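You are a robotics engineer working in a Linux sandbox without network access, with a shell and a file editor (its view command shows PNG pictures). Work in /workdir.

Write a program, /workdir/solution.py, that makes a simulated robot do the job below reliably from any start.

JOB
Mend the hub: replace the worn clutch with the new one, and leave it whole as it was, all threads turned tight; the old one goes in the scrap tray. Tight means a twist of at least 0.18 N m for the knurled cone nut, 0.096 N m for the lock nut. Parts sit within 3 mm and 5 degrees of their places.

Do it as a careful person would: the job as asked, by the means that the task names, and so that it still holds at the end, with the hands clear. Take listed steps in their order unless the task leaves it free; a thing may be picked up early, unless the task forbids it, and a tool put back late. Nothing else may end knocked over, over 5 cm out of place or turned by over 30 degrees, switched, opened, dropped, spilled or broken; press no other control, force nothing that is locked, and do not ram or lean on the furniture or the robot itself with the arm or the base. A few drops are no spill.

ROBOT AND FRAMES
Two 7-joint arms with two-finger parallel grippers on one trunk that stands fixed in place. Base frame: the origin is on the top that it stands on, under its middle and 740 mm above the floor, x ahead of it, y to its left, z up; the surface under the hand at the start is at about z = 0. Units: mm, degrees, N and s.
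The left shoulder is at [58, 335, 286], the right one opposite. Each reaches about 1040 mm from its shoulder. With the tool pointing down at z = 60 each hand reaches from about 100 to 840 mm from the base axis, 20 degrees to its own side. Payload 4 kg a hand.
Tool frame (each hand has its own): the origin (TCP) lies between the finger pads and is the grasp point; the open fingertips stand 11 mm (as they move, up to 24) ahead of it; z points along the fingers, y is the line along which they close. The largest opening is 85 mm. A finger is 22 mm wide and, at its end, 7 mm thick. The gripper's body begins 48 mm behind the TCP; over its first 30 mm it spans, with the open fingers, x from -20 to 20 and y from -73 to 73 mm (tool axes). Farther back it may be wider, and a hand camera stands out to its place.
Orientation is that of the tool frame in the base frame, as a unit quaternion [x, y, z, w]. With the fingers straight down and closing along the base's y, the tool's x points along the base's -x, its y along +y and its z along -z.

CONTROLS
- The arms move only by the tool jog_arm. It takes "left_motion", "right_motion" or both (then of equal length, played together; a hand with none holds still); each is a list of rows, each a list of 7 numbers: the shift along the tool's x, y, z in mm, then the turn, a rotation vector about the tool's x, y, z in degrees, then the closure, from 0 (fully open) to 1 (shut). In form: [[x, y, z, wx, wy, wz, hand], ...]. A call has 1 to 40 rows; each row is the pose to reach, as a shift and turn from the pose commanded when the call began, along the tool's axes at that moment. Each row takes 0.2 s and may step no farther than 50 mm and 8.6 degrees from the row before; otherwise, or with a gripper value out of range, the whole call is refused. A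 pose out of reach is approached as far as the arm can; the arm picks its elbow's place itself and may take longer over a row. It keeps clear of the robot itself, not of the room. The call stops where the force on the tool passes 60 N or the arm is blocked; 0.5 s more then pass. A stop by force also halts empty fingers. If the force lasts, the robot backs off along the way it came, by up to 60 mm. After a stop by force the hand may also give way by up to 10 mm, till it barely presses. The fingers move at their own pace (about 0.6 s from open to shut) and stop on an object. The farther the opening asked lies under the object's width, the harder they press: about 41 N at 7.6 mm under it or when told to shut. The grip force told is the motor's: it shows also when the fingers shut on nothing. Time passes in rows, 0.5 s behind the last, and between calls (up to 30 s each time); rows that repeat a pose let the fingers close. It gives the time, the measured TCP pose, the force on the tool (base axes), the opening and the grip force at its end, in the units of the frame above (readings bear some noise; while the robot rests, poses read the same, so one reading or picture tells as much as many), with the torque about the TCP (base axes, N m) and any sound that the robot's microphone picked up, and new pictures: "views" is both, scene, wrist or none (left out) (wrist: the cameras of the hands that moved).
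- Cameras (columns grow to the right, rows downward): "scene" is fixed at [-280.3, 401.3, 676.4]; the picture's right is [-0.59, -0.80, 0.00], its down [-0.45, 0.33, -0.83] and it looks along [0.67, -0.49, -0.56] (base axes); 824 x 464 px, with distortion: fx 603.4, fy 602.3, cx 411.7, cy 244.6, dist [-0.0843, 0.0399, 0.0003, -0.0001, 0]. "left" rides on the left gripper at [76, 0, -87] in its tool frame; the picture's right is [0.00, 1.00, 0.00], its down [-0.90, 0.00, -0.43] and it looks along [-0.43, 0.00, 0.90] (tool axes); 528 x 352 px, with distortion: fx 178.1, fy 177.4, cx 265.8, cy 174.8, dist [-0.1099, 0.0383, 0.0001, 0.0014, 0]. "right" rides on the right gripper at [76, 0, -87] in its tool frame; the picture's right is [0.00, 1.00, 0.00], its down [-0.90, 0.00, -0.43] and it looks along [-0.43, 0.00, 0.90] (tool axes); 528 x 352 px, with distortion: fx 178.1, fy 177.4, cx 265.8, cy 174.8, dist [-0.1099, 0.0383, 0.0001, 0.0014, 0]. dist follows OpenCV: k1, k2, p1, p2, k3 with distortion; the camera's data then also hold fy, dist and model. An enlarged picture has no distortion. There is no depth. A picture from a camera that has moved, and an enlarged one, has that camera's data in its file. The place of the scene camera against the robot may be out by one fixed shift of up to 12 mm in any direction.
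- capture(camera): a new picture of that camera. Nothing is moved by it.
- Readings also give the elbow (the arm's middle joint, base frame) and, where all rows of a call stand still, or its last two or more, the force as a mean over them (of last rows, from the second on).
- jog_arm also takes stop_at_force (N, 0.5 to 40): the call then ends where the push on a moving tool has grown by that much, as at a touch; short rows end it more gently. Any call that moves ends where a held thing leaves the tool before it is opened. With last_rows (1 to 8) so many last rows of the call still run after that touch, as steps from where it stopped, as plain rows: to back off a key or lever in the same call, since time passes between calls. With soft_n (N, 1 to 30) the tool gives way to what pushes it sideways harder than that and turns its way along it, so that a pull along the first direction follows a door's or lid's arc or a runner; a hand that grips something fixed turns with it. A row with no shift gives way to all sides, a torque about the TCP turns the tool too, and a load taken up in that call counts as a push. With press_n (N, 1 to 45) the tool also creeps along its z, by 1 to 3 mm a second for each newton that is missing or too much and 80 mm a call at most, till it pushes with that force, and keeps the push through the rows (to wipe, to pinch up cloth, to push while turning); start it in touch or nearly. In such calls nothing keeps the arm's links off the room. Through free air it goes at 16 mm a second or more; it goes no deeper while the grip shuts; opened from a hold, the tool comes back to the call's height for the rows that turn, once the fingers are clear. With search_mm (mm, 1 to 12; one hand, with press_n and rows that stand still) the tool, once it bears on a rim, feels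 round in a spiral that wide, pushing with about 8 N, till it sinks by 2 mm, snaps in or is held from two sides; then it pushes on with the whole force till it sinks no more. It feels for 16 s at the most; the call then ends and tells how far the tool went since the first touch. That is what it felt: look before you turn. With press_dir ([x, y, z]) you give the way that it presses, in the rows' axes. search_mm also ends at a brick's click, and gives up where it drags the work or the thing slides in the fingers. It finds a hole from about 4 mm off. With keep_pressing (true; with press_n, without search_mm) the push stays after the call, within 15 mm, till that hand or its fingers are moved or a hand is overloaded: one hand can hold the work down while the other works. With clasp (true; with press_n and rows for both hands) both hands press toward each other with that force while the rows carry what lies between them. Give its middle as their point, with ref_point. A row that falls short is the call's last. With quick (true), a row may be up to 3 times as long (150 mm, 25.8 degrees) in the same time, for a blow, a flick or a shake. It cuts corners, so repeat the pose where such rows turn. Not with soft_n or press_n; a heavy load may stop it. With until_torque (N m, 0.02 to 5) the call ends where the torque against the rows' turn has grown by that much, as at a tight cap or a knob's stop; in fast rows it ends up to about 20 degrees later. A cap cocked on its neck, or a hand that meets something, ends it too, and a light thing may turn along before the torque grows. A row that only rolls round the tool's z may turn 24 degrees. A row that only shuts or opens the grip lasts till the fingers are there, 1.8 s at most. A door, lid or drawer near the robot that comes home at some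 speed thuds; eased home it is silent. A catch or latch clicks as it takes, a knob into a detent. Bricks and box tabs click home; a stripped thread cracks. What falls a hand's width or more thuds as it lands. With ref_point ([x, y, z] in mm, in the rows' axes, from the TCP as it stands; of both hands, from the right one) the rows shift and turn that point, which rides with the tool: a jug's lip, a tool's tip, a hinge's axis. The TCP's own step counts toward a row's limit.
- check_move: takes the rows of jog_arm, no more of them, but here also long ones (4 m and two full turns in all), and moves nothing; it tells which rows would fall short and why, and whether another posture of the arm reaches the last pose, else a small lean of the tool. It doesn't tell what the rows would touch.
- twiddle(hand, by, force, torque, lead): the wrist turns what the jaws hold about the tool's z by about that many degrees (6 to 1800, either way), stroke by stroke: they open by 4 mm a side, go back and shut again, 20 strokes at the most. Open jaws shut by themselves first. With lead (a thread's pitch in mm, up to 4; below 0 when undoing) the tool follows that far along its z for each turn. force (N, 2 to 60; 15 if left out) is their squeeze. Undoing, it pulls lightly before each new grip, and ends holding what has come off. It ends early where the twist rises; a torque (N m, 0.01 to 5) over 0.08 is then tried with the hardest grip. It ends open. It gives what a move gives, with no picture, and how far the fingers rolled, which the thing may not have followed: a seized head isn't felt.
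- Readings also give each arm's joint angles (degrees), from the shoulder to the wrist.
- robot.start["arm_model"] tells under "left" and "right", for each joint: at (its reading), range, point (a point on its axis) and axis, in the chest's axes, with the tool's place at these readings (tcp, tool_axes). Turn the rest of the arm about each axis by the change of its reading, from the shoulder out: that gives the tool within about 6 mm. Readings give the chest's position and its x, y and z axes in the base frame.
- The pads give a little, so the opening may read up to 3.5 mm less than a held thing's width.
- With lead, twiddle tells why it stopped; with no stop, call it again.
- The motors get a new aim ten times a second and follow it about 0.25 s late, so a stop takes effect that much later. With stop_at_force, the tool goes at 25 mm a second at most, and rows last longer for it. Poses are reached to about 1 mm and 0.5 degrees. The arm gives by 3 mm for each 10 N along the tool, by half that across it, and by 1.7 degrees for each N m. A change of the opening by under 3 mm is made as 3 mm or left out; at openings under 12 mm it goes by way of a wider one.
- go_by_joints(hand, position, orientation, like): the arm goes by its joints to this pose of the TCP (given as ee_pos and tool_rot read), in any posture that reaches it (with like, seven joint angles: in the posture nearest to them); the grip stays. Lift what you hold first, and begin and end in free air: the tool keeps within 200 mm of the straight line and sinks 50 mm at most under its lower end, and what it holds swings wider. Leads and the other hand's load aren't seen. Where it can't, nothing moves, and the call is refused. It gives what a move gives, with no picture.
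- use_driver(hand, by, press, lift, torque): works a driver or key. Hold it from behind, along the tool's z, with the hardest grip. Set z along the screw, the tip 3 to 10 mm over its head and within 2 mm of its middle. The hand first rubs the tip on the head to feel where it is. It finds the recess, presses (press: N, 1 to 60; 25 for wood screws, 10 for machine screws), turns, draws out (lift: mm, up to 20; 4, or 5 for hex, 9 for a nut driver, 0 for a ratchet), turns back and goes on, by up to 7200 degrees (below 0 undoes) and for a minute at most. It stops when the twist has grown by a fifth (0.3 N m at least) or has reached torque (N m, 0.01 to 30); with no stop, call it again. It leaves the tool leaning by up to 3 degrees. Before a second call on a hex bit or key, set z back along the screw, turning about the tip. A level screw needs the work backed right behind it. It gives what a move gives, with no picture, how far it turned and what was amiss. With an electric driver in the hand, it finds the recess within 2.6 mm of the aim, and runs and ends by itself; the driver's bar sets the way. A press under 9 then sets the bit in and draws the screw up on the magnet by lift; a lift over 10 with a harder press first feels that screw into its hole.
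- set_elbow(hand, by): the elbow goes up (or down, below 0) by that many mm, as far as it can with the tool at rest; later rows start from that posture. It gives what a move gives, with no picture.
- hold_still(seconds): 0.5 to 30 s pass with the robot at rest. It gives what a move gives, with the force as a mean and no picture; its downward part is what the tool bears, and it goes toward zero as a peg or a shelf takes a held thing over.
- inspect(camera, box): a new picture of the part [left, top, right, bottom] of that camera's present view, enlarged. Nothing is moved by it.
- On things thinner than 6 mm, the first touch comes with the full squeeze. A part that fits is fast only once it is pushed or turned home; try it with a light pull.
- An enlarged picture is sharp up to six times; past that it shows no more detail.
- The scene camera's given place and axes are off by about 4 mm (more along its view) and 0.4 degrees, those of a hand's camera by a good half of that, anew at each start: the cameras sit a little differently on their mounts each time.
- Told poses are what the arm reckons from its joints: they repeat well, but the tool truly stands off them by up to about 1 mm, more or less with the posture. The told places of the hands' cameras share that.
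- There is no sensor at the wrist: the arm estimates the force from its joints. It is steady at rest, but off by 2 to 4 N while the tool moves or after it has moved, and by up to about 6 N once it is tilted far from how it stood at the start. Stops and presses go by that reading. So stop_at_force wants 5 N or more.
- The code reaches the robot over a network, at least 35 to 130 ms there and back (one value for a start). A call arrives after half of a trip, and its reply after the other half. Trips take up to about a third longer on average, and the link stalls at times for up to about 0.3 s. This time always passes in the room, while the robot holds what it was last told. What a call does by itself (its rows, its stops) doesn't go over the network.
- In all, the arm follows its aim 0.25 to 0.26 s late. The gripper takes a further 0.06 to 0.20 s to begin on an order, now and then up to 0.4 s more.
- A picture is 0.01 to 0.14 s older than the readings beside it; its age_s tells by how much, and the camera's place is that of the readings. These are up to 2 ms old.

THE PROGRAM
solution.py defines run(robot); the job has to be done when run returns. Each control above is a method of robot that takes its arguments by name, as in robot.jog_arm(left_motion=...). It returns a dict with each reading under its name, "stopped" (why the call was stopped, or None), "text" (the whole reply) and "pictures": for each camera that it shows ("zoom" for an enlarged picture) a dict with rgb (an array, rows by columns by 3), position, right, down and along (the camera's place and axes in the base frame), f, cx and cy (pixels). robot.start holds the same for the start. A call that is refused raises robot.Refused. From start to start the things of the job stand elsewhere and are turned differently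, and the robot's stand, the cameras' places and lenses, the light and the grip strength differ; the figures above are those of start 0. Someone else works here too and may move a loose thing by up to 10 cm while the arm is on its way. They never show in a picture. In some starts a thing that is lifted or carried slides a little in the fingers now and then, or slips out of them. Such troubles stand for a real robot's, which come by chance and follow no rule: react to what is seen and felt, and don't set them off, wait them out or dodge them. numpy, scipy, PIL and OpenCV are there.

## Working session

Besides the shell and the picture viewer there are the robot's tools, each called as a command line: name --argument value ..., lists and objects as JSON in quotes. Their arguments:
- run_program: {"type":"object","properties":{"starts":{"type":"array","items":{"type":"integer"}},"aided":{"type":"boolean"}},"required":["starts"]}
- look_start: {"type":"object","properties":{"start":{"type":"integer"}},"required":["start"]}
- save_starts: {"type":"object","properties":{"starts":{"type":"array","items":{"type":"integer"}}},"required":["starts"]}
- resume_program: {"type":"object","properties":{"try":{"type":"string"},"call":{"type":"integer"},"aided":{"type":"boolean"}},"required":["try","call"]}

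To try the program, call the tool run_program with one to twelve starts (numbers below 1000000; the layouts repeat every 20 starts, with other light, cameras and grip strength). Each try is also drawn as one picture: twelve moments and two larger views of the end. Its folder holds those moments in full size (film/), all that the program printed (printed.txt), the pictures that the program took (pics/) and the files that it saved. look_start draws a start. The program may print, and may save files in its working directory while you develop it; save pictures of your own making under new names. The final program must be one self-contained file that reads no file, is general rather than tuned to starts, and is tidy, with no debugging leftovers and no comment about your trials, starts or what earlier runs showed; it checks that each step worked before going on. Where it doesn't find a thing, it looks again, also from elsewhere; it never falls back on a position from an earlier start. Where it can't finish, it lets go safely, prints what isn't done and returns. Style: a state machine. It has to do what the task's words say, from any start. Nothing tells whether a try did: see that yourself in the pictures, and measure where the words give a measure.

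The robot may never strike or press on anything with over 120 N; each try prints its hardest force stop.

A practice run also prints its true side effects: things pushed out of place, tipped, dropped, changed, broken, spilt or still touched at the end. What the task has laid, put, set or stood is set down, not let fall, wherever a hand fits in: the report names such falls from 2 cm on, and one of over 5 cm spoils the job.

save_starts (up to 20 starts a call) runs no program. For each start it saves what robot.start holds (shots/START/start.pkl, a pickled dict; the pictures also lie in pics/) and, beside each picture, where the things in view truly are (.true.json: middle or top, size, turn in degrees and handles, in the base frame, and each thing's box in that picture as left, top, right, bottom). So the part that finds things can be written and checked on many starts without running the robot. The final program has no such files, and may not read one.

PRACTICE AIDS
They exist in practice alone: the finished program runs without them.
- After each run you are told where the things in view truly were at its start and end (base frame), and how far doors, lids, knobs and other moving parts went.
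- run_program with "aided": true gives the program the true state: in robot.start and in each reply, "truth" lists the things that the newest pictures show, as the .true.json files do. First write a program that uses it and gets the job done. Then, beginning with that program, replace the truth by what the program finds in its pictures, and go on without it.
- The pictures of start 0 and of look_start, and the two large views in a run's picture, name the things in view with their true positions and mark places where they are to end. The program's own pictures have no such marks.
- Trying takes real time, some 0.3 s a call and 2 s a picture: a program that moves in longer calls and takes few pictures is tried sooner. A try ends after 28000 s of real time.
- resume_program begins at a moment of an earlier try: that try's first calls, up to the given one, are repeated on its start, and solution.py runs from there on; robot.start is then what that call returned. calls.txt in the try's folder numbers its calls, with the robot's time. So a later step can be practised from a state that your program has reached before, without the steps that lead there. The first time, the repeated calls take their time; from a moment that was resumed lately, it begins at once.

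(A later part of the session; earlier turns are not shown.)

```bash
cd /workdir && cat dev/src/40_arm.py
```

```text
# ---------------------------------------------------------------- an arm

UPPER_ARM, FOREARM, HAND = 420.8, 314.4, 309.5
ROLL_RANGE = 155.0


class Arm:
    """One arm. `aim` is the pose last commanded, from which the rows of a call count."""

    def __init__(self, robot, side):
        self.robot, self.side = robot, side
        self.reading = robot.start
        joints = robot.start["arm_model"][side]["point"]
        self.shoulder = at(joints[0], joints[1][2]) + robot.start["chest position"]
        self.aim = self.pose
        self.opening = self.width
        self.loaded = False
        self.roll = self.read("joint angles")[6] * (1 if side == "right" else -1)
        self.roll += wrap(self.roll_of(self.aim) - self.roll)
        self.lens = dict(robot.start["pictures"][side])
        self.told_mount = self.aim.inverse() * View(self.lens).told
        self.mount = None

    def read(self, name):
        return self.reading[f"{self.side}_{name}"]

    @property
    def pose(self):
        return Pose(np.array(self.read("ee_pos"), float), Rotation.from_quat(self.read("tool_rot")).as_matrix())

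    @property
    def width(self):
        return self.read("width")

    @property
    def holds(self):
        return self.read("grip_force") > 4 and self.width > self.opening + 2

    # -- posture

    def azimuth(self, place):
        return bearing(place - self.shoulder)

    def roll_of(self, pose):
        """How far the tool is turned from its camera facing away from the shoulder."""
        roll = wrap(yaw_of(pose.rot) - self.azimuth(pose.pos))
        return roll if abs(roll) <= ROLL_RANGE + 1 else self.roll + wrap(roll - self.roll)

    def over(self, place, height, roll):
        """The tool straight down over a place."""
        return Pose(at(place, height), pointing_down(self.azimuth(at(place, 0)) + roll))

    def joints(self, pose):
        """The right arm's joint angles for a pose, with the elbow straight up."""
        wrist = pose.place([0, 0, -HAND]) - self.shoulder
        span = np.clip(np.linalg.norm(wrist), 150, UPPER_ARM + FOREARM - 0.1)
        bend = np.arccos((span ** 2 - UPPER_ARM ** 2 - FOREARM ** 2) / (2 * UPPER_ARM * FOREARM))
        lag = np.arctan2(FOREARM * np.sin(bend), UPPER_ARM + FOREARM * np.cos(bend))
        swing, pitch, bend = bearing(wrist), angle_between(wrist, UP) - np.degrees(lag), np.degrees(bend)
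        hand = (turn(swing * UP) @ turn([0, pitch + bend, 0])).T @ pose.rot
        twist, roll = -bearing(hand[:, 2]), wrap(bearing(hand[2]))
        return [float(angle) for angle in (swing, pitch, 0, bend, twist, angle_between(hand[:, 2], UP), roll)]

    def elbow(self, pose):
        swing, pitch = self.joints(pose)[:2]
        return self.shoulder + turn(swing * UP) @ turn([0, pitch, 0]) @ (UPPER_ARM * UP)

    def forearm(self, pose):
        """Points from the elbow toward the wrist."""
        return np.linspace(self.elbow(pose), pose.place([0, 0, -HAND]), 4, endpoint=False)

    def reaches(self, pose):
        return 28 < self.joints(pose)[3] < 141 and abs(self.roll_of(pose)) <= ROLL_RANGE

    def raised(self, pose, level):
        """The pose at that height, and as much nearer to the shoulder as the arm needs to reach it."""
        inward = -heading(self.azimuth(pose.pos))
        poses = [Pose(at(pose.pos, level) + shift * inward, pose.rot) for shift in range(0, 200, 10)]
        return next((each for each in poses if self.joints(each)[3] > 28), poses[-1])

    def strain(self, pose):
        """How near a pose brings the wrist's joints to their ends, or the hand in line with the forearm."""
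        twist, flex, roll = self.joints(pose)[4:]
        return (twist / 100) ** 4 + (flex / 105) ** 8 + (roll / 110) ** 4 + max(30 - flex, 0) / 4

    @property
    def askew(self):
        """Whether the elbow has wandered aside or the wrist has flipped over."""
        joints = self.read("joint angles")
        return abs(joints[2]) > 25 or abs(joints[4]) > 135 or joints[5] < 0

    # -- moving

    def motion(self, rows):
        return {self.side + "_motion": [[*map(float, shift), *map(float, spin),
                                         float(np.clip(1 - opening / FULL_OPENING, 0, 1))]
                                        for shift, spin, opening in rows]}

    def jog(self, rows, **options):
        """Play rows of (shift, turn, opening); tells whether the last pose was reached."""
        start, (shift, spin, self.opening) = self.aim, rows[-1]
        goal = start.varied([*shift, *spin])
        self.reading = self.robot.jog_arm(**self.motion(rows), **options)
        pose, stopped = self.pose, self.reading["stopped"] or ""
        arrived = not stopped and "press_n" not in options and goal.near(pose, 5, 3)
        if "on the row's line" in stopped:
            along = unit(goal.pos - start.pos)
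            self.aim = Pose(start.pos + along * (along @ (pose.pos - start.pos)), goal.rot)
        else:
            self.aim = goal if arrived else pose
        self.roll = self.roll_of(self.aim)
        if self.loaded and not self.holds:
            raise Trouble("the part has left the fingers")
        return arrived

    def rows_to(self, poses):
        """Rows for poses that follow one another; the turn may grow past half a circle."""
        rows, last = [], np.zeros(3)
        for pose in poses:
            step = self.aim.inverse() * pose
            spin = rotvec_of(step.rot)
            last = min((spin, spin - 360 * unit(spin)), key=lambda other: np.linalg.norm(other - last))
            rows.append((step.pos, last, self.opening))
        return rows

    def way(self, start, goal, stride, swivel=8.2):
        """Poses from `start` to `goal`; the tool turns the way that its wrist has room for."""
        swing = self.azimuth(goal.pos) + self.roll_of(goal) - self.azimuth(start.pos) - self.roll_of(start)
        rest = rotvec_of((turn(swing * UP) @ start.rot).T @ goal.rot)
        length, angle = np.linalg.norm(goal.pos - start.pos), abs(swing) + np.linalg.norm(rest)
        count = int(max(length / stride, angle / swivel)) + 1
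        return [Pose(start.pos + share * (goal.pos - start.pos),
                     turn(share * swing * UP) @ start.rot @ turn(share * rest))
                for share in np.arange(1, count + 1) / count]

    def can_pass(self, corners):
        legs = zip([self.aim, *corners], corners)
        poses = [pose for start, goal in legs for pose in self.way(start, goal, 400, 45)]
        return "fall short" not in self.robot.check_move(**self.motion(self.rows_to(poses)))["text"]

    def move(self, goal, stride=40.0, **options):
        """Go straight to `goal`; tells whether it got there."""
        poses = self.way(self.aim, goal, stride)
        count = 40 if np.allclose(self.aim.rot, goal.rot, atol=0.1) else 18
        return all(self.jog(self.rows_to(poses[k:k + count]), **options) for k in range(0, len(poses), count))

    def go(self, goal, stride=40.0):
        if not self.move(goal, stride):
            raise Trouble(f"the {self.side} arm stopped short: {self.reading['stopped'] or 'no room'}")

    def settle(self, goal):
        """Go to `goal`, and make up for what the readings then still miss."""
        for _ in range(3):
            self.go(goal, stride=15)
            self.rest()
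            if goal.near(self.pose, 1.2, 0.7):
                break
            self.aim = self.pose

    def feel(self, goal, force, stride=5.0):
        """Go to `goal` slowly, but stop at a touch; tells whether it got there."""
        return self.move(goal, stride, stop_at_force=force)

    def find_hole(self):
        """Bear down lightly and feel round until the held part sinks."""
        down = (-self.aim.rot[2]).tolist()
        self.jog([((0, 0, 0), (0, 0, 0), self.opening)] * 2, press_n=8, search_mm=5, press_dir=down)

    def rest(self):
        self.reading = self.robot.hold_still(seconds=0.5)

    def raise_elbow(self):
        """Long moves let the elbow sink aside, toward the things on the table."""
        sunk = self.elbow(self.aim)[2] - self.read("elbow")[2]
        if sunk > 50:
            self.reading = self.robot.set_elbow(hand=self.side, by=float(sunk - 10))

    def swing(self, goal, joints):
        """Go to `goal` by the joints, into the posture that is nearest to these angles."""
        self.reading = self.robot.go_by_joints(hand=self.side, position=goal.pos.tolist(), like=joints,
                                               orientation=Rotation.from_matrix(goal.rot).as_quat().tolist())
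        self.aim = goal if goal.near(self.pose, 3, 2) else self.pose
        self.roll = self.roll_of(self.aim)

    def spin(self, angle):
        """Turn about the tool's z; clockwise from above is positive."""
        count = int(abs(angle) / 23.9) + 1
        if not self.jog([((0, 0, 0), (0, 0, angle * (k + 1) / count), self.opening) for k in range(count)]):
            raise Trouble("the wrist can't turn")

    def fingers(self, opening):
        if abs(opening - self.opening) > 0.5:
            self.jog([((0, 0, 0), (0, 0, 0), min(opening, FULL_OPENING))])

    # -- seeing

    def view(self, picture):
        """A picture of this hand's camera, with the fingers marked."""
        view = View(picture, self.mount)
        tool = view.told * self.told_mount.inverse()
        half, tip = self.width / 2, fingertip(self.width)
        for side in (-1, 1):
            for xs, ys, zs in (((-12, 12), (half - 0.3, half + 9), (tip - 39, tip + 0.5)),
                               ((-16, 16), (half + 3, half + 26), (-45, tip - 22))):
                view.cover(tool.place([(x, side * y, z) for x in xs for y in ys for z in zs]))
        view.cover(tool.place([(x, y, z) for x in (-22, 22) for y in (-75, 75) for z in (-75, -55)]))
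        return view

    def camera(self):
        """This hand's camera as it stands now, without a new picture."""
        told = self.pose * self.told_mount
        right, down, along = told.rot.T
        return self.view({**self.lens, "position": told.pos, "right": right, "down": down, "along": along})

    def capture(self):
        self.rest()
        return self.view(self.robot.capture(camera=self.side)["pictures"][self.side])

    def zoom(self, point, reach):
        """An enlarged picture of all within `reach` of a point."""
        self.rest()
        camera = self.camera()
        half = np.minimum(np.array([1.5, 1.0]) * max(reach, 40) * camera.scale(point), camera.size / 2)
        middle = np.clip(camera.pixels(point), half, camera.size - half)
        box = [int(round(edge)) for edge in (*(middle - half), *(middle + half))]
        return self.view(self.robot.inspect(camera=self.side, box=box)["pictures"]["zoom"])
```

```bash
cd /workdir && cat dev/src/50_bench.py
```

```text
# ---------------------------------------------------------------- the bench: where things are, and ways among them

HOVER = 55.0
HIGH = 320.0
ANY_YAW = np.arange(0, 360, 10.0)
SURVEY = ((250, -300), (250, -80), (250, 140), (130, 50))
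OUTSKIRTS = ((60, -130), (430, -330), (470, -80), (430, 150), (250, 300), (40, 200))


class Bench:
    """The working arm with all that is known of the things around it."""

    def __init__(self, arm):
        self.arm = arm
        self.table = Table()
        self.hub = None
        self.tray = None
        self.places = {}
        self.held = None
        self.hold = None
        self.lookouts = []
        self.goal = None
        self.shunned = []

    def on_hub(self, pose):
        return self.hub is not None and distance(pose.pos, self.hub) < 6

    def in_tray(self, place, margin=0.0):
        return np.all(np.abs(self.tray.inverse().place(place))[..., :2] < TRAY_SIZE / 2 + margin, axis=-1)

    # -- room

    def posts(self, without=()):
        """The known things as upright cylinders: (x, y, radius, top)."""
        rims = [pose.place(points) for part, pose in self.places.items() if part not in without
                for points, _ in part.shape.rims]
        posts = [(*rim.mean(0)[:2], np.hypot(*(rim - rim.mean(0))[:, :2].T).max(), rim[:, 2].max()) for rim in rims]
        if self.tray is not None:
            posts += [(x, y, 5, TRAY_RIM) for x, y, _ in self.tray.place(TRAY_WALL)]
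        if self.hub is not None and "hub" not in without:
            posts += [(*self.hub[:2], 6, AXLE_TOP), (*self.hub[:2], 20, NEW_CLUTCH.seat)]
        return posts

    def room(self, poses, width, without=(), slack=0.0):
        """For each pose of the tool, the clearance of each ball of the hand and the forearm."""
        balls = hand_balls(width)
        points = np.array([np.vstack([pose.place(balls[:, :3]), self.arm.forearm(pose)]) for pose in poses])
        return self.table.clearance(points, self.posts(without), slack) - np.append(balls[:, 3], 4 * [60])

    def is_clear(self, poses):
        """Whether the hand and its load have room at all these poses."""
        if self.held:
            load = np.array([(pose * self.hold).place(self.held.shape.corners[::7]) for pose in poses])
            if self.table.clearance(load, self.posts()).min() < 9:
                return False
        return self.room(poses, self.arm.opening).min() > 15

    def ranked(self, groups, width, without=(), least=0.0, slack=0.0):
        """Group by group, the best of the poses that the arm reaches from above with at least that clearance."""
        arm, ranked = self.arm, []
        for poses in groups:
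            costs = []
            for pose in filter(arm.reaches, poses):
                room = self.room([pose.shifted(rise * UP) for rise in (0, 40, 100)], width, without, slack)
                if room.min() >= least and not any(pose.near(other, 20, 19) for other in self.shunned):
                    strain = abs(arm.roll_of(pose) - arm.roll) / 100 + arm.strain(pose)
                    costs.append(((np.maximum(35 + slack - room, 0) ** 2).sum() / 100 + strain, pose))
            ranked += [pose for _, pose in sorted(costs, key=lambda entry: entry[0])[:24 // len(groups)]]
        return ranked

    def free_spots(self, part):
        """Bare places near the hub, in easy reach, with room for the hand on all sides; the best first."""
        table, ground = self.table, self.table.GROUND
        room = np.minimum(table.clearance(ground, self.posts()), table.clearance(ground + 120 * UP) - 30)
        room -= part.shape.radius
        reach = np.linalg.norm(ground[..., :2] - self.arm.shoulder[:2], axis=-1)
        scores = np.minimum(room, 72) - 0.12 * (np.linalg.norm(ground - self.hub, axis=-1) + (reach - 450).clip(0))
        usable = (room > 15) & (reach > 300) & (reach < 600) & (ground[..., 0] > 100) & (np.abs(ground[..., 1]) < 340)
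        return list(table.peaks(np.where(usable & ~self.in_tray(ground), scores, -999), 60, -999))[:6]

    def takings(self, part, pose, grip, yaws, slack=0.0):
        """The ranked poses in which the open hand can take a loose part by that grip, at a yaw from these groups."""
        tools = [[above(part.shape.floor(pose), grip.tool(pose, yaw), grip.width) for yaw in group] for group in yaws]
        return self.ranked(tools, grip.opening, [part], -slack / 8, slack)

    def can_stand_up(self, part, pose):
        """Whether a part that is let go at this pose stands, or can be taken in a way that helps it up."""
        return pose.tilt < 30 or any(self.takings(part, pose, grip, [yaws]) for grip, yaws in part.ways_to_take(pose)[:2])

    # -- ways

    def route(self, goal):
        """The corners of a way up, across at the lowest level that is clear, and down."""
        arm = self.arm
        lowest = max(arm.aim.pos[2], goal.pos[2])
        for level in np.arange(lowest, max(lowest + 1, 440), 20):
            start, end = (arm.raised(pose, level) for pose in (arm.aim, goal))
            if self.is_clear([start] + arm.way(start, end, 15)):
                break
        return [start, end, goal]

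    def travel(self, goal):
        arm = self.arm
        for corner in self.route(goal):
            if not corner.near(arm.aim, 0.2, 0.1):
                for pose in arm.way(arm.aim, corner, 600, 120):
                    arm.go(pose, stride=30 if self.held else 45)
                    arm.raise_elbow()

    def straighten(self, toward):
        """Rise, and go by the joints into a posture with the elbow straight up, high over a pose."""
        arm, level = self.arm, HIGH + (60 if self.held else 0)
        if arm.aim.pos[2] < level - 15:
            arm.move(arm.raised(Pose(arm.aim.pos, pointing_down(yaw_of(arm.aim.rot))), level))
        if arm.aim.pos[2] < level - 15:
            raise Trouble("the arm can't rise")
        reach = np.clip(distance(toward.pos, arm.shoulder), 330, 540)
        goal = arm.over(arm.shoulder + reach * heading(arm.azimuth(toward.pos)), level,
                        np.clip(arm.roll_of(toward), -125, 125))
        with suppress(arm.robot.Refused):
            arm.swing(goal, arm.joints(goal))

    def approach(self, ranked, height):
        """Go that high over the first of the ranked poses that the arm can really take, and give it."""
        if not ranked:
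            return None
        for afresh in [True] if self.arm.askew and not self.held else [False, True]:
            if afresh:
                self.straighten(ranked[0])
            for pose in ranked:
                if self.arm.can_pass(self.route(pose.shifted(height * UP)) + [pose]):
                    self.goal = pose
                    self.travel(pose.shifted(height * UP))
                    return pose
        return None

    def placings(self, spot, lean):
        """The tool's poses with that lean at which the held part rests on a spot."""
        rots = [pointing_down(yaw, lean) for yaw in ANY_YAW]
        tools = [self.held.shape.resting(spot, rot @ self.hold.rot) * self.hold.inverse() for rot in rots]
        return [above(spot[2], tool, self.arm.width) for tool in tools]

    # -- looking

    def look_from(self, place, height):
        """Put the camera over a place, with the TCP at that height or more; tells whether it got there."""
        rots = [pointing_down(yaw, 12) for yaw in ANY_YAW[::2]]
        groups = [[Pose(at(place - rot @ CAMERA, height + rise), rot) for rot in rots] for rise in (0, 50, 100, 150)]
        return self.try_for(self.ranked(groups, self.arm.opening, least=10))

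    def try_for(self, ranked):
        """Go to one of these poses to look; it does no harm to fall short in free air."""
        try:
            return self.approach(ranked, 0) is not None
        except Trouble:
            if self.arm.reading["stopped"]:
                raise
            return False

    def map_here(self, before=None):
        """Add a picture to the map of the table, with the known things in it marked."""
        view = self.arm.capture()
        for part, pose in self.places.items():
            view.cover(pose.place(part.shape.middle + 1.15 * (part.shape.corners - part.shape.middle)))
        if before is not None and self.hub is not None:
            for part in (SHELL, SPROCKET, LOCK_NUT):
                view.cover(at(self.hub, part.seat) + part.shape.corners)
        self.table.add(view, before)
        return view

    def sweeps(self, near=None):
        """Look ever more widely; after each round, give the number of its first view."""
        views = self.table.views
        if near is None:
            yield 0
        self.arm.fingers(FULL_OPENING)
        first = len(views)
        for pose, before in self.lookouts:
            if self.try_for([pose]):
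                self.map_here(before)
        yield first
        around = SURVEY if near is None else [near + 110 * heading(angle) for angle in (0, 90, 180, 270)]
        for places in (around, OUTSKIRTS):
            first = len(views)
            for place in places:
                if self.look_from(at(place, 0), 300):
                    self.map_here()
            yield first

    def odd_spots(self, part, since, moved):
        """Places where the views agree on a thing of about the part's size that isn't known."""
        table, ground, shape = self.table, self.table.GROUND, part.shape
        height = min(shape.height, 45) * 0.7
        odd = table.evidence("odd", height, since)
        if moved:
            odd *= 1 - 0.65 * ndimage.maximum_filter(table.evidence("odd", height, until=2 + len(SURVEY)), 3)
        scores = ndimage.gaussian_filter(odd, shape.radius / 22)
        ring = cv2.morphologyEx(np.pad(disc((shape.size + 14) / table.CELL), 1), cv2.MORPH_GRADIENT, disc(1))
        scores -= 0.7 * ndimage.percentile_filter(odd, 75, footprint=ring)
        known = [(x, y, radius, 60) for x, y, radius, _ in self.posts()]
        scores *= (table.clearance(ground + 55 * UP, known) > 4) & table.within(self.hub, 520)
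        return list(table.peaks(scores, 45, 0.12))

    def blinds(self, part, pose):
        """What hides a part that sits on the hub."""
        if not self.on_hub(pose):
            return []
        over = [(other.shape, upright(pose.pos, other.seat, where.spin))
                for other, where in self.places.items() if self.on_hub(where) and other.seat > part.seat]
        return over + [(AXLE, upright(pose.pos))]

    def fit_part(self, view, part, guesses, reach, rise, tilt=0.01, tries=1):
        """A part's best pose within `reach` of the guesses, about `rise` of their height and `tilt` of their tilt."""
        shape, blinds = part.shape, self.blinds(part, guesses[0])
        spread = [2, 2, rise, tilt, tilt, 4 if shape.sides or not guesses[0].on_end else 0.01]
        fits = [refine(view, shape, pose, spread, blinds) for pose in search(view, shape, guesses, reach, blinds)[:tries]]
        return refine(view, shape, max(fits, key=lambda fit: fit[1])[0], spread, blinds)

    def sight(self, part, guess, reach, rise=1.0):
        """Look for a part near a guessed pose; gives its pose and how well it matches."""
        view = self.arm.zoom(guess.place(part.shape.middle), part.shape.size + reach + 5)
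        return self.fit_part(view, part, spins(part.shape, guess), reach, rise, 0.01 if guess.on_end else 3)

    def fits_at(self, view, part, place, fallen):
        """The best fits of a part near a place: upright or, if it may have fallen, however it can rest or lean."""
        shape = part.shape

        def fit(tilts, give):
            ways = [(way, tilt) for tilt in tilts for way in ([0] if tilt % 180 == 0 else np.arange(0, 360, 12))]
            poses = [spun for way, tilt in ways for spun in spins(shape, Pose(0 * UP, turn(way * UP) @ turn([0, tilt, 0])))]
            guesses = [shape.resting(place, pose.rot) for pose in poses]
            return self.fit_part(view, part, guesses, shape.reach, self.unevenness(place) + give / 3, give, tries=4)

        fits = [fit([tilt], 0.01) for tilt in (part.tilts if fallen else [0])]
        if fallen and max(match for _, match in fits) < SURE_MATCH:
            pose, match = fit([20, 40, 60, 120, 140, 160], 6)
            fits.append((pose, match - 0.06))
        return fits

    def identify(self, part, place, fallen):
        """Look for a part near a place; gives its pose and how well it matches."""
        view = self.arm.zoom(place + part.shape.middle, part.shape.size + part.shape.reach + 3)
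        return max(self.fits_at(view, part, place, fallen), key=lambda fit: fit[1])

    def find_at(self, part, place, fallen):
        """A part's pose near a place, or None. A doubtful match has to hold from a second side."""
        height = place[2] + part.shape.height + 130
        if not self.look_from(place, height):
            return None
        pose, match = self.identify(part, place, fallen)
        if FAIR_MATCH < match < SURE_MATCH:
            sides = (pose.pos + 80 * heading(self.arm.azimuth(pose.pos) + way) for way in (180, 90, 270, 0))
            if any(self.look_from(side, height) for side in sides):
                pose, match = self.sight(part, pose, 2)
        return pose if match > FAIR_MATCH else None

    def ground(self, place):
        """The point of the table, or of the tray's floor, under a place."""
        return at(place, TRAY_FLOOR if self.in_tray(place) else 0)

    def unevenness(self, place):
        """How unsure the height of the ground is: near the hub a part may lie on its plate."""
        return 3.0 if distance(place, self.hub) < 80 else 0.3

    def sight_held(self):
        """Look how the held part sits in the fingers; if it has slid, note that and tell by how far."""
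        arm, shape = self.arm, self.held.shape
        view = arm.zoom((arm.aim * self.hold).place(shape.middle), 1.3 * shape.size + 9)
        tool, grasp = arm.pose, Pose(np.array([0, 0, fingertip(arm.width) - 8]), np.eye(3))

        def best_of(pitches, drops, reach):
            slides = [tool * grasp.varied([0, 0, 0, 0, pitch, 0]) * grasp.inverse() for pitch in pitches]
            guesses = [(slide * self.hold).shifted(-drop * UP) for slide in slides for drop in drops]
            spread = [2, 0.5, 2, 0.5, 3, 3 if shape.sides else 0.01]
            return refine(view, shape, search(view, shape, guesses, reach)[0], spread, axes=tool.rot)

        pose, match = best_of([0], [0], 7)
        if match < SURE_MATCH:
            slid = best_of(np.arange(-24, 25, 8), np.arange(-4, 0.2 * shape.height + 7, 4), 12)
            pose, match = slid if slid[1] > match + 0.03 else (pose, match)
        hold, ends = tool.inverse() * pose, [0 * UP, shape.height * UP]
        slide = np.linalg.norm(hold.place(ends) - self.hold.place(ends), axis=1).max()
        if match < FAIR_MATCH or slide < 2:
            return 0.0
        self.hold = hold
        return slide

    def sight_tray(self, near):
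        """Lay the tray's outline over the red near a place, and note its pose; tells whether it is there."""
        view, line = self.arm.capture(), np.arange(-220, 221, 2.5)
        if self.held:
            view.cover((self.arm.pose * self.hold).place(self.held.shape.corners))
        plane = at(near, TRAY_RIM) + np.stack(np.meshgrid(line, line, [0.0], indexing="ij"), -1)[:, :, 0]
        red = view.read((2.0 * Colours(view).red - 1) * (view.covered == 0), plane)
        patch = plane[52:-52, 52:-52] - at(near, TRAY_RIM)
        best = least = 0.25
        for spin in range(0, 180, 5):
            outline = np.all(np.abs(patch @ turn(spin * UP))[..., :2] <= TRAY_SIZE / 2, axis=-1)
            share = cv2.filter2D(red, -1, outline.astype(np.float32), borderType=cv2.BORDER_CONSTANT) / outline.sum()
            if share.max() > best:
                best, self.tray = share.max(), upright(plane[np.unravel_index(share.argmax(), share.shape)], 0, spin)
        return best > least

    def calibrate(self, sights):
        """From the same parts seen at several turns of the wrist: the hub's axis and the camera's true seat."""
        def misses(numbers):
            mount = upright((0, 0)).varied(numbers[:6])
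            rows = [numbers[:6] / [2, 2, 3, 0.25, 0.25, 0.25]]
            for view, part, pose in sights:
                mark = 0.7 * part.shape.height
                seen = view.pose.inverse().place(pose.place(mark * UP))
                miss = (view.told * mount).inverse().place(at(numbers[6:], part.seat + mark)) - seen
                depth = miss @ unit(seen)
                rows += [(miss - depth * unit(seen)) / 0.3, [depth * part.shape.radius / 25]]
            return np.concatenate(rows)

        result = least_squares(misses, [0] * 6 + list(sights[-1][2].pos[:2]), loss="soft_l1")
        agreed = np.sqrt(np.mean(result.fun ** 2)) < 2
        if agreed:
            self.arm.mount, self.hub = upright((0, 0)).varied(result.x[:6]), at(result.x[6:], 0)
        return agreed
```

```bash
cd /workdir && cat dev/src/60_job.py
```

```text
# ---------------------------------------------------------------- the job

MOST_STEPS, MOST_TROUBLES = 200, 14


class Job:
    """The state machine. Each state does one step, checks it, and gives the next state."""

    def __init__(self, robot):
        self.robot = robot
        self.arm = Arm(robot, "right")
        self.bench = Bench(self.arm)
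        self.surveyed = False
        self.stack = [WORN_CLUTCH, SHELL, SPROCKET, CONE_NUT, LOCK_NUT]
        self.undone = {nut: 0.0 for nut in NUTS}
        self.tight = set(NUTS)
        self.missing = {NEW_CLUTCH: None}
        self.first_spins = {}
        self.last_yaws = {}
        self.regrip = False

    def run(self):
        state, steps, troubles = self.next_step, 0, 0
        while state:
            steps += 1
            try:
                state = state() if steps < MOST_STEPS and troubles < MOST_TROUBLES else self.give_up()
            except (Trouble, self.robot.Refused) as trouble:
                print(f"{state.__name__}: {trouble}")
                troubles += 1
                state = self.recover

    @property
    def scrapped(self):
        pose = self.bench.places.get(WORN_CLUTCH)
        return pose is not None and self.bench.in_tray(pose.place(WORN_CLUTCH.shape.middle))

    @property
    def strays(self):
        """Loose parts that have come to lie on another part or close to the axle."""
        return [part for part, pose in self.bench.places.items() if part not in self.stack
                and (part.shape.floor(pose) > 15 or distance(pose.pos, self.bench.hub) < part.shape.size + 32)]

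    @property
    def wanted(self):
        """The part that is to go to its place next."""
        if not self.scrapped:
            return WORN_CLUTCH
        return MENDED[len(self.stack)] if len(self.stack) < len(MENDED) else None

    def next_step(self):
        bench, top = self.bench, self.stack[-1] if self.stack else None
        if not self.surveyed:
            return self.survey
        if self.arm.mount is None:
            return self.find_hub
        if bench.tray is None:
            return self.find_tray
        if bench.held is WORN_CLUTCH:
            return self.scrap
        if bench.held:
            fit = not self.regrip and bench.held.grip.matches(bench.hold)
            return self.put_on if fit and bench.held is self.wanted else self.set_down
        if self.missing:
            return self.search_for
        if self.strays:
            return self.pick_up
        if WORN_CLUTCH in self.stack:
            return self.unscrew if top in NUTS and self.undone[top] <= THREAD else self.take_off
        if top in NUTS and top not in self.tight:
            return self.screw_on
        return self.pick_up if self.wanted else self.check

    # -- finding things

    def survey(self):
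        """Put the left arm out of the way and map the table."""
        arm, bench, table = self.arm, self.bench, self.bench.table
        left = Arm(self.robot, "left")
        if not table.views:
            for each in (left, arm):
                table.add(each.view(each.lens))
            left.move(Pose(at(left.aim.pos, 460), left.aim.rot))
        left.swing(left.over(left.shoulder + 400 * heading(60), 460, -140), [-60, 10, 0, 80, 0, 90, 140])
        arm.go(Pose(at(arm.aim.pos, 430), arm.aim.rot))
        bench.lookouts = []
        for place in SURVEY:
            rot = pointing_down(min(180, arm.azimuth(at(place, 0)) + 145) if place[0] > 200 else 90, 12)
            arm.move(Pose(at(at(place, 0) - rot @ CAMERA, 430), rot))
            bench.lookouts.append((arm.aim, bench.map_here()))
        self.surveyed = True
        return self.next_step

    def find_hub(self):
        """The hub is a black sprocket high over a blue plate."""
        arm, bench, table = self.arm, self.bench, self.bench.table
        for _ in bench.sweeps():
            blue = table.evidence("blue", 10)
            scores = (ndimage.uniform_filter(table.evidence("black", 117), 7)
                      * np.minimum(ndimage.uniform_filter(blue, 13) / 0.04, 1))
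            for place in list(table.peaks(scores, 70, 0.12))[:3]:
                plate = table.GROUND[(blue > 0.4) & table.within(place, 100)]
                if len(plate) < 3 or not arm.reaches(arm.over(place, HIGH, -120)):
                    continue
                bench.straighten(arm.over(place, HIGH, -120))
                table.add(arm.capture())
                pose, match = bench.sight(SPROCKET, upright(place, SPROCKET.seat), 35)
                if match > FAIR_MATCH:
                    bench.hub = at(pose.pos, 0)
                    bench.places = {part: upright(pose.pos, part.seat) for part in self.stack}
                    along = np.linalg.svd(plate - bench.hub, full_matrices=False)[2][0]
                    brake_arm = np.any([table.within(bench.hub + k * along, 20) for k in range(-90, 91, 15)], axis=0)
                    table.bound(table.within(bench.hub, 85), highest=20)
                    table.bound(brake_arm, lowest=40)
                    return self.measure_hub
        return self.stop("the hub isn't in sight")

    def measure_hub(self):
        arm, bench = self.arm, self.bench
        sights = []
        for height, roll in ((270, -120), (195, -120), (195, 0), (195, 120)):
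            arm.spin(arm.roll - roll)
            arm.go(arm.over(bench.hub, height, roll))
            view = arm.zoom(at(bench.hub, 125), 48)
            for part in (LOCK_NUT, SPROCKET):
                pose, match = bench.fit_part(view, part, spins(part.shape, bench.places[part]), 9, rise=2)
                if match > GOOD_MATCH:
                    sights.append((view, part, pose))
                    bench.places[part] = pose
        if len(sights) < 6 or not bench.calibrate(sights):
            raise Trouble("the hub can't be measured")
        self.first_spins = {part: pose.spin for part, pose in bench.places.items()}
        bench.places = {part: upright(bench.hub, part.seat, self.first_spins[part]) for part in self.stack}
        return self.next_step

    def find_tray(self):
        bench, table = self.bench, self.bench.table
        for since in bench.sweeps():
            red = table.evidence("red", 14, since)
            for place in list(table.peaks(ndimage.uniform_filter(red, 9), 120, 0.2))[:3]:
                if bench.look_from(place, 300) and bench.sight_tray(place):
                    table.bound(ndimage.binary_dilation(red > 0.3, iterations=2) & table.within(place, 110), highest=0)
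                    return self.next_step
        return self.stop("the scrap tray isn't in sight")

    def search_for(self):
        """Find a part whose place isn't known: near where it was last, or anywhere on the table."""
        bench = self.bench
        part, near = next(iter(self.missing.items()))

        def places():
            if near is not None and distance(near, bench.hub) > 40:
                yield bench.ground(near)
            for count, since in enumerate(bench.sweeps(near)):
                yield from map(bench.ground, bench.odd_spots(part, since, moved=near is not None)[:6])
                if count == 0 and part in NUTS and SPROCKET in bench.places:
                    ledge = bench.places[SPROCKET].place(SPROCKET_LEDGE * UP)
                    yield from (ledge + 22 * heading(way) for way in (0, 120, 240))

        for place in places():
            pose = bench.find_at(part, place, fallen=near is not None)
            if pose is not None:
                bench.places[part] = pose
                bench.table.bound(bench.table.within(pose.pos, 30) & (bench.table.heights < 45), highest=0)
                del self.missing[part]
                return self.next_step
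        return self.stop(f"the {part.name} isn't in sight")

    # -- handling

    def resting(self, part):
        """A part's pose on the hub; a nut stands as high as it is undone."""
        known = self.bench.places.get(part)
        rise = np.clip(self.undone.get(part, 0), 0, THREAD) / 360 * PITCH
        return upright(self.bench.hub, part.seat + rise, known.spin if known else 0)

    def lose(self, part, near):
        self.bench.places.pop(part, None)
        self.missing[part] = near

    def close_on(self, part, pose, width):
        """Shut the fingers on a part at `pose`."""
        arm, bench = self.arm, self.bench
        arm.fingers(width - 10)
        if abs(arm.width - width) > 2.5:
            raise Trouble(f"the fingers missed the {part.name}")
        hold = arm.pose.inverse() * pose
        bench.hold = hold.shifted([0, -hold.place(part.shape.middle)[1], 0])
        bench.held, arm.loaded = part, True
        bench.places.pop(part, None)
        self.missing.pop(part, None)
        if part in self.stack:
            self.stack.remove(part)

    def let_go(self, pose, back=0.0):
        """Open the fingers on a part that is now at `pose`; draw the hand that far back, and up."""
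        arm, bench = self.arm, self.bench
        part, bench.held, arm.loaded, self.regrip = bench.held, None, False, False
        bench.places[part], self.last_yaws[part] = pose, yaw_of(arm.aim.rot)
        if bench.on_hub(pose):
            self.stack.append(part)
        arm.fingers(part.opening)
        if back:
            arm.go(arm.aim.shifted(-back * arm.aim.axis), stride=15)
        arm.go(arm.aim.shifted((self.over_the_axle(part) if bench.on_hub(pose) else HOVER) * UP), stride=25)

    def lift(self, height, force):
        """Lift the held part until it is all over that height; tells whether it came freely."""
        arm, bench = self.arm, self.bench
        lowest = (arm.aim * bench.hold).place(bench.held.shape.corners)[:, 2].min()
        return lowest > height or arm.feel(arm.aim.shifted((height - lowest) * UP), force)

    def lower(self, goal):
        """Bring the held part down to `goal` until it bears; gives how far above that it stopped."""
        self.arm.feel(goal.shifted(-3.5 * UP), 9)
        return self.arm.pose.pos[2] - goal.pos[2]

    def put_down(self, place):
        """Lower the held part, which hangs over a place, let go of it and see how it has come to rest."""
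        arm, bench, part = self.arm, self.bench, self.bench.held
        pose = part.shape.resting(place, arm.aim.rot @ bench.hold.rot)
        if self.lower(above(place[2], pose * bench.hold.inverse(), arm.width)) > 12:
            raise Trouble(f"the {part.name} met something on its way down")
        self.let_go(pose, back=45 if arm.aim.axis[2] > -0.6 else 0)
        if pose.tilt < 30:
            bench.places[part], match = bench.sight(part, upright(place, place[2], pose.spin), 12, rise=0.3)
            if match > GOOD_MATCH:
                return
        self.lose(part, place)

    def over_the_axle(self, part):
        """How far over its grip on the hub the open hand is clear of the axle."""
        return AXLE_TOP + 20 - part.seat if part.grip.lean else HOVER - 10

    def reach_for(self, part, yaws):
        """Bring the open fingers round a part on the hub, at a yaw from these groups; gives the part's pose."""
        arm, bench, grip, pose = self.arm, self.bench, part.grip, self.resting(part)
        arm.fingers(part.opening)
        tools = [[grip.tool(pose, yaw) for yaw in group] for group in yaws]
        goal = bench.approach(bench.ranked(tools, part.opening, ["hub", *self.stack], slack=5), self.over_the_axle(part))
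        if goal is None:
            raise Trouble(f"the hand can't get at the {part.name}")
        seen, match = bench.sight(part, pose, 3)
        if match < FAIR_MATCH:
            raise Trouble(f"the {part.name} isn't on the hub")
        pose, yaw = upright(pose.pos, pose.pos[2], seen.spin), yaw_of(goal.rot)
        arm.settle(grip.tool(pose, yaw + (wrap(pose.spin + 90 - yaw, 60) if part is LOCK_NUT else 0)))
        return pose

    def reach_for_nut(self, nut, way):
        """Reach for a nut with the wrist wound back; gives a stroke that way, in whole flats, that it has room for."""
        arm = self.arm
        self.reach_for(nut, [[arm.azimuth(self.bench.hub) + way * roll] for roll in range(120, 0, -20)])
        return way * min((ROLL_RANGE + way * arm.roll) // 60, 4) * 60

    def stroke(self, nut, angle, squeeze):
        """Grip a nut and turn it along its thread; then open and turn back."""
        angles = np.linspace(0, angle, int(abs(angle) / 23.9) + 2)
        rows = [((0, 0, PITCH * a / 360), (0, 0, a), nut.grip.width - squeeze) for a in angles]
        rows += [(rows[-1][0], (0, 0, a), nut.grip.width + 10) for a in angles[::-1]]
        if not self.arm.jog(rows):
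            raise Trouble(f"the {nut.name} doesn't turn: {self.arm.reading['stopped'] or 'no room'}")

    def tighten(self, nut, angle, squeeze):
        """Turn a nut on in small steps; tells whether it stopped so firmly that it forced the fingers apart."""
        arm, widths = self.arm, []
        arm.fingers(nut.grip.width - squeeze)
        if not arm.holds:
            raise Trouble(f"the fingers missed the {nut.name}")
        while len(widths) < angle / 10:
            arm.jog([((0, 0, 0), (0, 0, 10), arm.opening)] * 2)
            widths.append(arm.width)
            if widths[-1] > min(widths) + 0.5:
                return True
        arm.fingers(nut.grip.width + 10)
        arm.spin(-angle)
        return False

    # -- the steps

    def unscrew(self):
        nut = self.stack[-1]
        stroke = self.reach_for_nut(nut, -1)
        self.tight.discard(nut)
        while self.undone[nut] <= THREAD:
            self.stroke(nut, stroke, 9)
            self.undone[nut] -= stroke
        self.arm.go(self.arm.aim.shifted(self.over_the_axle(nut) * UP))
        return self.next_step

    def take_off(self, part=None):
        part = part or self.stack[-1]
        pose = self.reach_for(part, [ANY_YAW])
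        self.close_on(part, pose, part.grip.width)
        if self.lift(AXLE_TOP + 14, 20 if part in NUTS else 35):
            return self.next_step
        if part in NUTS:
            self.undone[part] = THREAD - 360
        self.lower(part.grip.tool(pose, yaw_of(self.arm.aim.rot)))
        self.let_go(pose)
        raise Trouble(f"the {part.name} doesn't come off")

    def retake(self):
        """A part that slipped near the axle may have fallen back on it."""
        return self.take_off(list(self.missing)[-1])

    def set_down(self):
        """Put the held part on the table, as nearly upright as the hand can lean."""
        bench, part = self.bench, self.bench.held
        for lean, anyhow, spot in product(part.leans_to_rest(bench.hold), (False, True), bench.free_spots(part)):
            tools = [tool for tool in bench.placings(spot, lean) if anyhow or bench.can_stand_up(part, tool * bench.hold)]
            if bench.approach(bench.ranked([tools], part.opening, least=5), 30):
                if bench.sight_held() < 8:
                    self.put_down(spot)
                return self.next_step
        raise Trouble(f"there is no place for the {part.name}")

    def scrap(self):
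        """Put the worn clutch in the tray, upright if the hand can."""
        arm, bench, aimed = self.arm, self.bench, at(self.bench.tray.pos, TRAY_FLOOR)
        tools = [bench.placings(aimed, lean) for lean in (*WORN_CLUTCH.leans_to_rest(bench.hold), 0, 35)]
        goal = bench.approach(bench.ranked(tools, WORN_CLUTCH.opening, least=-3, slack=5), 110)
        if goal is None:
            raise Trouble("the hand can't get to the scrap tray")
        if not bench.sight_tray(aimed):
            bench.tray = None
        elif distance(bench.tray.pos, aimed) < 15:
            arm.go(goal.shifted(40 * UP), stride=25)
            bench.sight_held()
            self.put_down(aimed)
        return self.next_step

    def hover_over(self, part, pose):
        """Bring the open hand over a part on the table; gives the pose and the width at which to grip it."""
        arm, bench = self.arm, self.bench
        for slack, (grip, yaws) in product((0, 10, 25), part.ways_to_take(pose)):
            groups = [yaws]
            if part in (SHELL, SPROCKET) and grip is part.grip and part in self.last_yaws:
                groups.insert(0, [self.last_yaws[part]])
            ranked = bench.takings(part, pose, grip, groups, slack)
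            if ranked:
                arm.fingers(grip.opening)
            goal = bench.approach(ranked, HOVER)
            if goal is not None:
                return goal, grip.width
        return None, None

    def pick_up(self, part=None):
        arm, bench, part = self.arm, self.bench, part or next(iter(self.strays), self.wanted)
        guess = bench.places[part]
        goal, width = self.hover_over(part, guess)
        if goal is None:
            return self.make_room(part)
        pose, match = bench.sight(part, guess, 14, bench.unevenness(guess.pos))
        if match < FAIR_MATCH:
            self.lose(part, guess.pos)
            return self.next_step
        bench.places[part] = pose
        goal = pose * guess.inverse() * goal
        if not arm.feel(goal.shifted(25 * UP), 12):
            raise Trouble("the hand met something")
        arm.settle(goal.shifted(25 * UP))
        if not arm.feel(goal, 12) and arm.pose.pos[2] > goal.pos[2] + 3:
            raise Trouble("the fingers met something")
        arm.rest()
        self.close_on(part, pose, width)
        self.lift(part.shape.floor(pose) + 25, 20)
        return self.next_step

    def make_room(self, part):
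        """Take away the nearest loose part that may keep the hand from the wanted one."""
        places = self.bench.places
        gaps = {other: distance(pose.pos, places[part].pos) - other.shape.size
                for other, pose in places.items() if other is not part and other not in self.stack}
        if part is not self.wanted or min(gaps.values(), default=np.inf) > 90:
            raise Trouble(f"the hand can't get at the {part.name}")
        return self.pick_up(min(gaps, key=gaps.get))

    def put_on(self):
        arm, bench, part = self.arm, self.bench, self.bench.held
        seat = self.resting(part)
        over = (AXLE_TOP + 4 - seat.pos[2]) * UP
        tools = [upright(seat.pos, seat.pos[2], self.first_spins.get(part, 0) + spin) * bench.hold.inverse()
                 for spin in range(0, 360, 10)]
        groups = [tools[:1], tools[1:]] if part in (SHELL, SPROCKET) else [tools]
        self.regrip = True
        goal = bench.approach(bench.ranked(groups, part.opening, ["hub", *self.stack], slack=5), over[2] + 10)
        if goal is None:
            raise Trouble(f"the hand can't get the {part.name} to the hub")
        seat = goal * bench.hold
        bench.sight_held()
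        if not part.grip.matches(bench.hold):
            return self.set_down
        goal = seat * bench.hold.inverse()
        arm.settle(goal.shifted(over))
        if not arm.feel(goal.shifted(over - 9 * UP), 6, stride=1.5):
            arm.find_hole()
            goal = Pose(at(arm.aim.pos, goal.pos[2]), arm.aim.rot)
        short = self.lower(goal)
        if short > 3:
            raise Trouble(f"the {part.name} stops {short:.0f} mm over its seat")
        self.let_go(seat)
        if bench.sight(part, seat, 3)[1] < FAIR_MATCH:
            self.stack.pop()
            self.lose(part, bench.hub)
            return self.retake
        return self.next_step

    def screw_on(self):
        arm, bench, nut = self.arm, self.bench, self.stack[-1]
        squeeze = 6 if nut is LOCK_NUT else 9
        self.undone[nut] = min(self.undone[nut], THREAD)
        stroke = self.reach_for_nut(nut, 1)
        while self.undone[nut] > 100:
            angle = min(stroke, self.undone[nut] - 60)
            self.undone[nut] -= angle
            self.stroke(nut, angle, squeeze)
        if not any(self.tighten(nut, stroke, squeeze) for _ in range(6)):
            raise Trouble(f"the {nut.name} doesn't get tight")
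        self.tight.add(nut)
        self.undone[nut] = 0.0
        bench.places[nut] = self.resting(nut)
        arm.fingers(nut.opening)
        arm.go(arm.aim.shifted(self.over_the_axle(nut) * UP))
        return self.next_step

    def check(self):
        """The lock nut shows by its height that all under it is seated; the worn clutch has to be in the tray."""
        arm, bench = self.arm, self.bench
        overhead = [Pose(at(bench.hub, 205), pointing_down(yaw)) for yaw in ANY_YAW]
        bench.approach(bench.ranked([overhead], arm.opening), 0)
        pose, match = bench.sight(LOCK_NUT, self.resting(LOCK_NUT), 3, rise=3)
        if match < GOOD_MATCH or abs(pose.pos[2] - LOCK_NUT.seat) > 3:
            raise Trouble("the lock nut isn't on its seat")
        place = bench.places[WORN_CLUTCH].place(WORN_CLUTCH.shape.middle)
        if bench.look_from(place, 190):
            if bench.identify(WORN_CLUTCH, bench.ground(place), fallen=True)[1] < FAIR_MATCH:
                self.lose(WORN_CLUTCH, place)
            if not bench.sight_tray(place):
                bench.tray = None
        if bench.tray is None or not self.scrapped:
            return self.next_step
        self.withdraw()
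        print("The hub is mended and the worn clutch is in the scrap tray.")
        return None

    # -- troubles

    def recover(self):
        """Get the hand clear, and note a part that is gone from the fingers or a pose that failed."""
        arm, bench = self.arm, self.bench
        arm.rest()
        slipped = bench.held and not arm.holds
        if slipped:
            self.lose(bench.held, at((arm.pose * bench.hold).pos, 0))
            bench.held, arm.loaded, self.regrip = None, False, False
        elif bench.goal is not None:
            bench.shunned.append(bench.goal)
        bench.goal = None
        if bench.held:
            self.lift(AXLE_TOP + 14 if distance(arm.aim.pos, bench.hub) < 40 else 40, 35)
        else:
            if slipped or arm.holds:
                arm.fingers(arm.width + 36)
            arm.move(Pose(at(arm.aim.pos, max(arm.aim.pos[2], 210)), arm.aim.rot), stride=20)
        if slipped and distance(arm.aim.pos, bench.hub) < 120:
            return self.retake
        return self.next_step

    def withdraw(self):
        arm = self.arm
        arm.move(Pose(at(arm.aim.pos, max(arm.aim.pos[2], HIGH)), arm.aim.rot), stride=25)

    def stop(self, reason):
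        print(f"Can't go on: {reason}.")
        return self.give_up

    def give_up(self):
        """Put down what is held, get the hand clear and tell what is left to do."""
        arm, bench = self.arm, self.bench
        with suppress(Trouble, self.robot.Refused):
            self.recover()
            if bench.held:
                self.set_down()
        with suppress(Trouble, self.robot.Refused):
            if bench.held:
                arm.loaded = False
                arm.feel(Pose(at(arm.aim.pos, 25), arm.aim.rot), 9)
                arm.fingers(arm.width + 14)
            self.withdraw()
        left = [] if bench.tray is not None and self.scrapped else ["the worn clutch isn't in the scrap tray"]
        left += [f"the {part.name} isn't on the hub" for part in MENDED if part not in self.stack]
        left += [f"the {nut.name} isn't tight" for nut in NUTS if nut in self.stack and nut not in self.tight]
        print("Not done:", "; ".join(left or ["the last check of the hub failed"]))
        return None


def run(robot):
    Job(robot).run()
```

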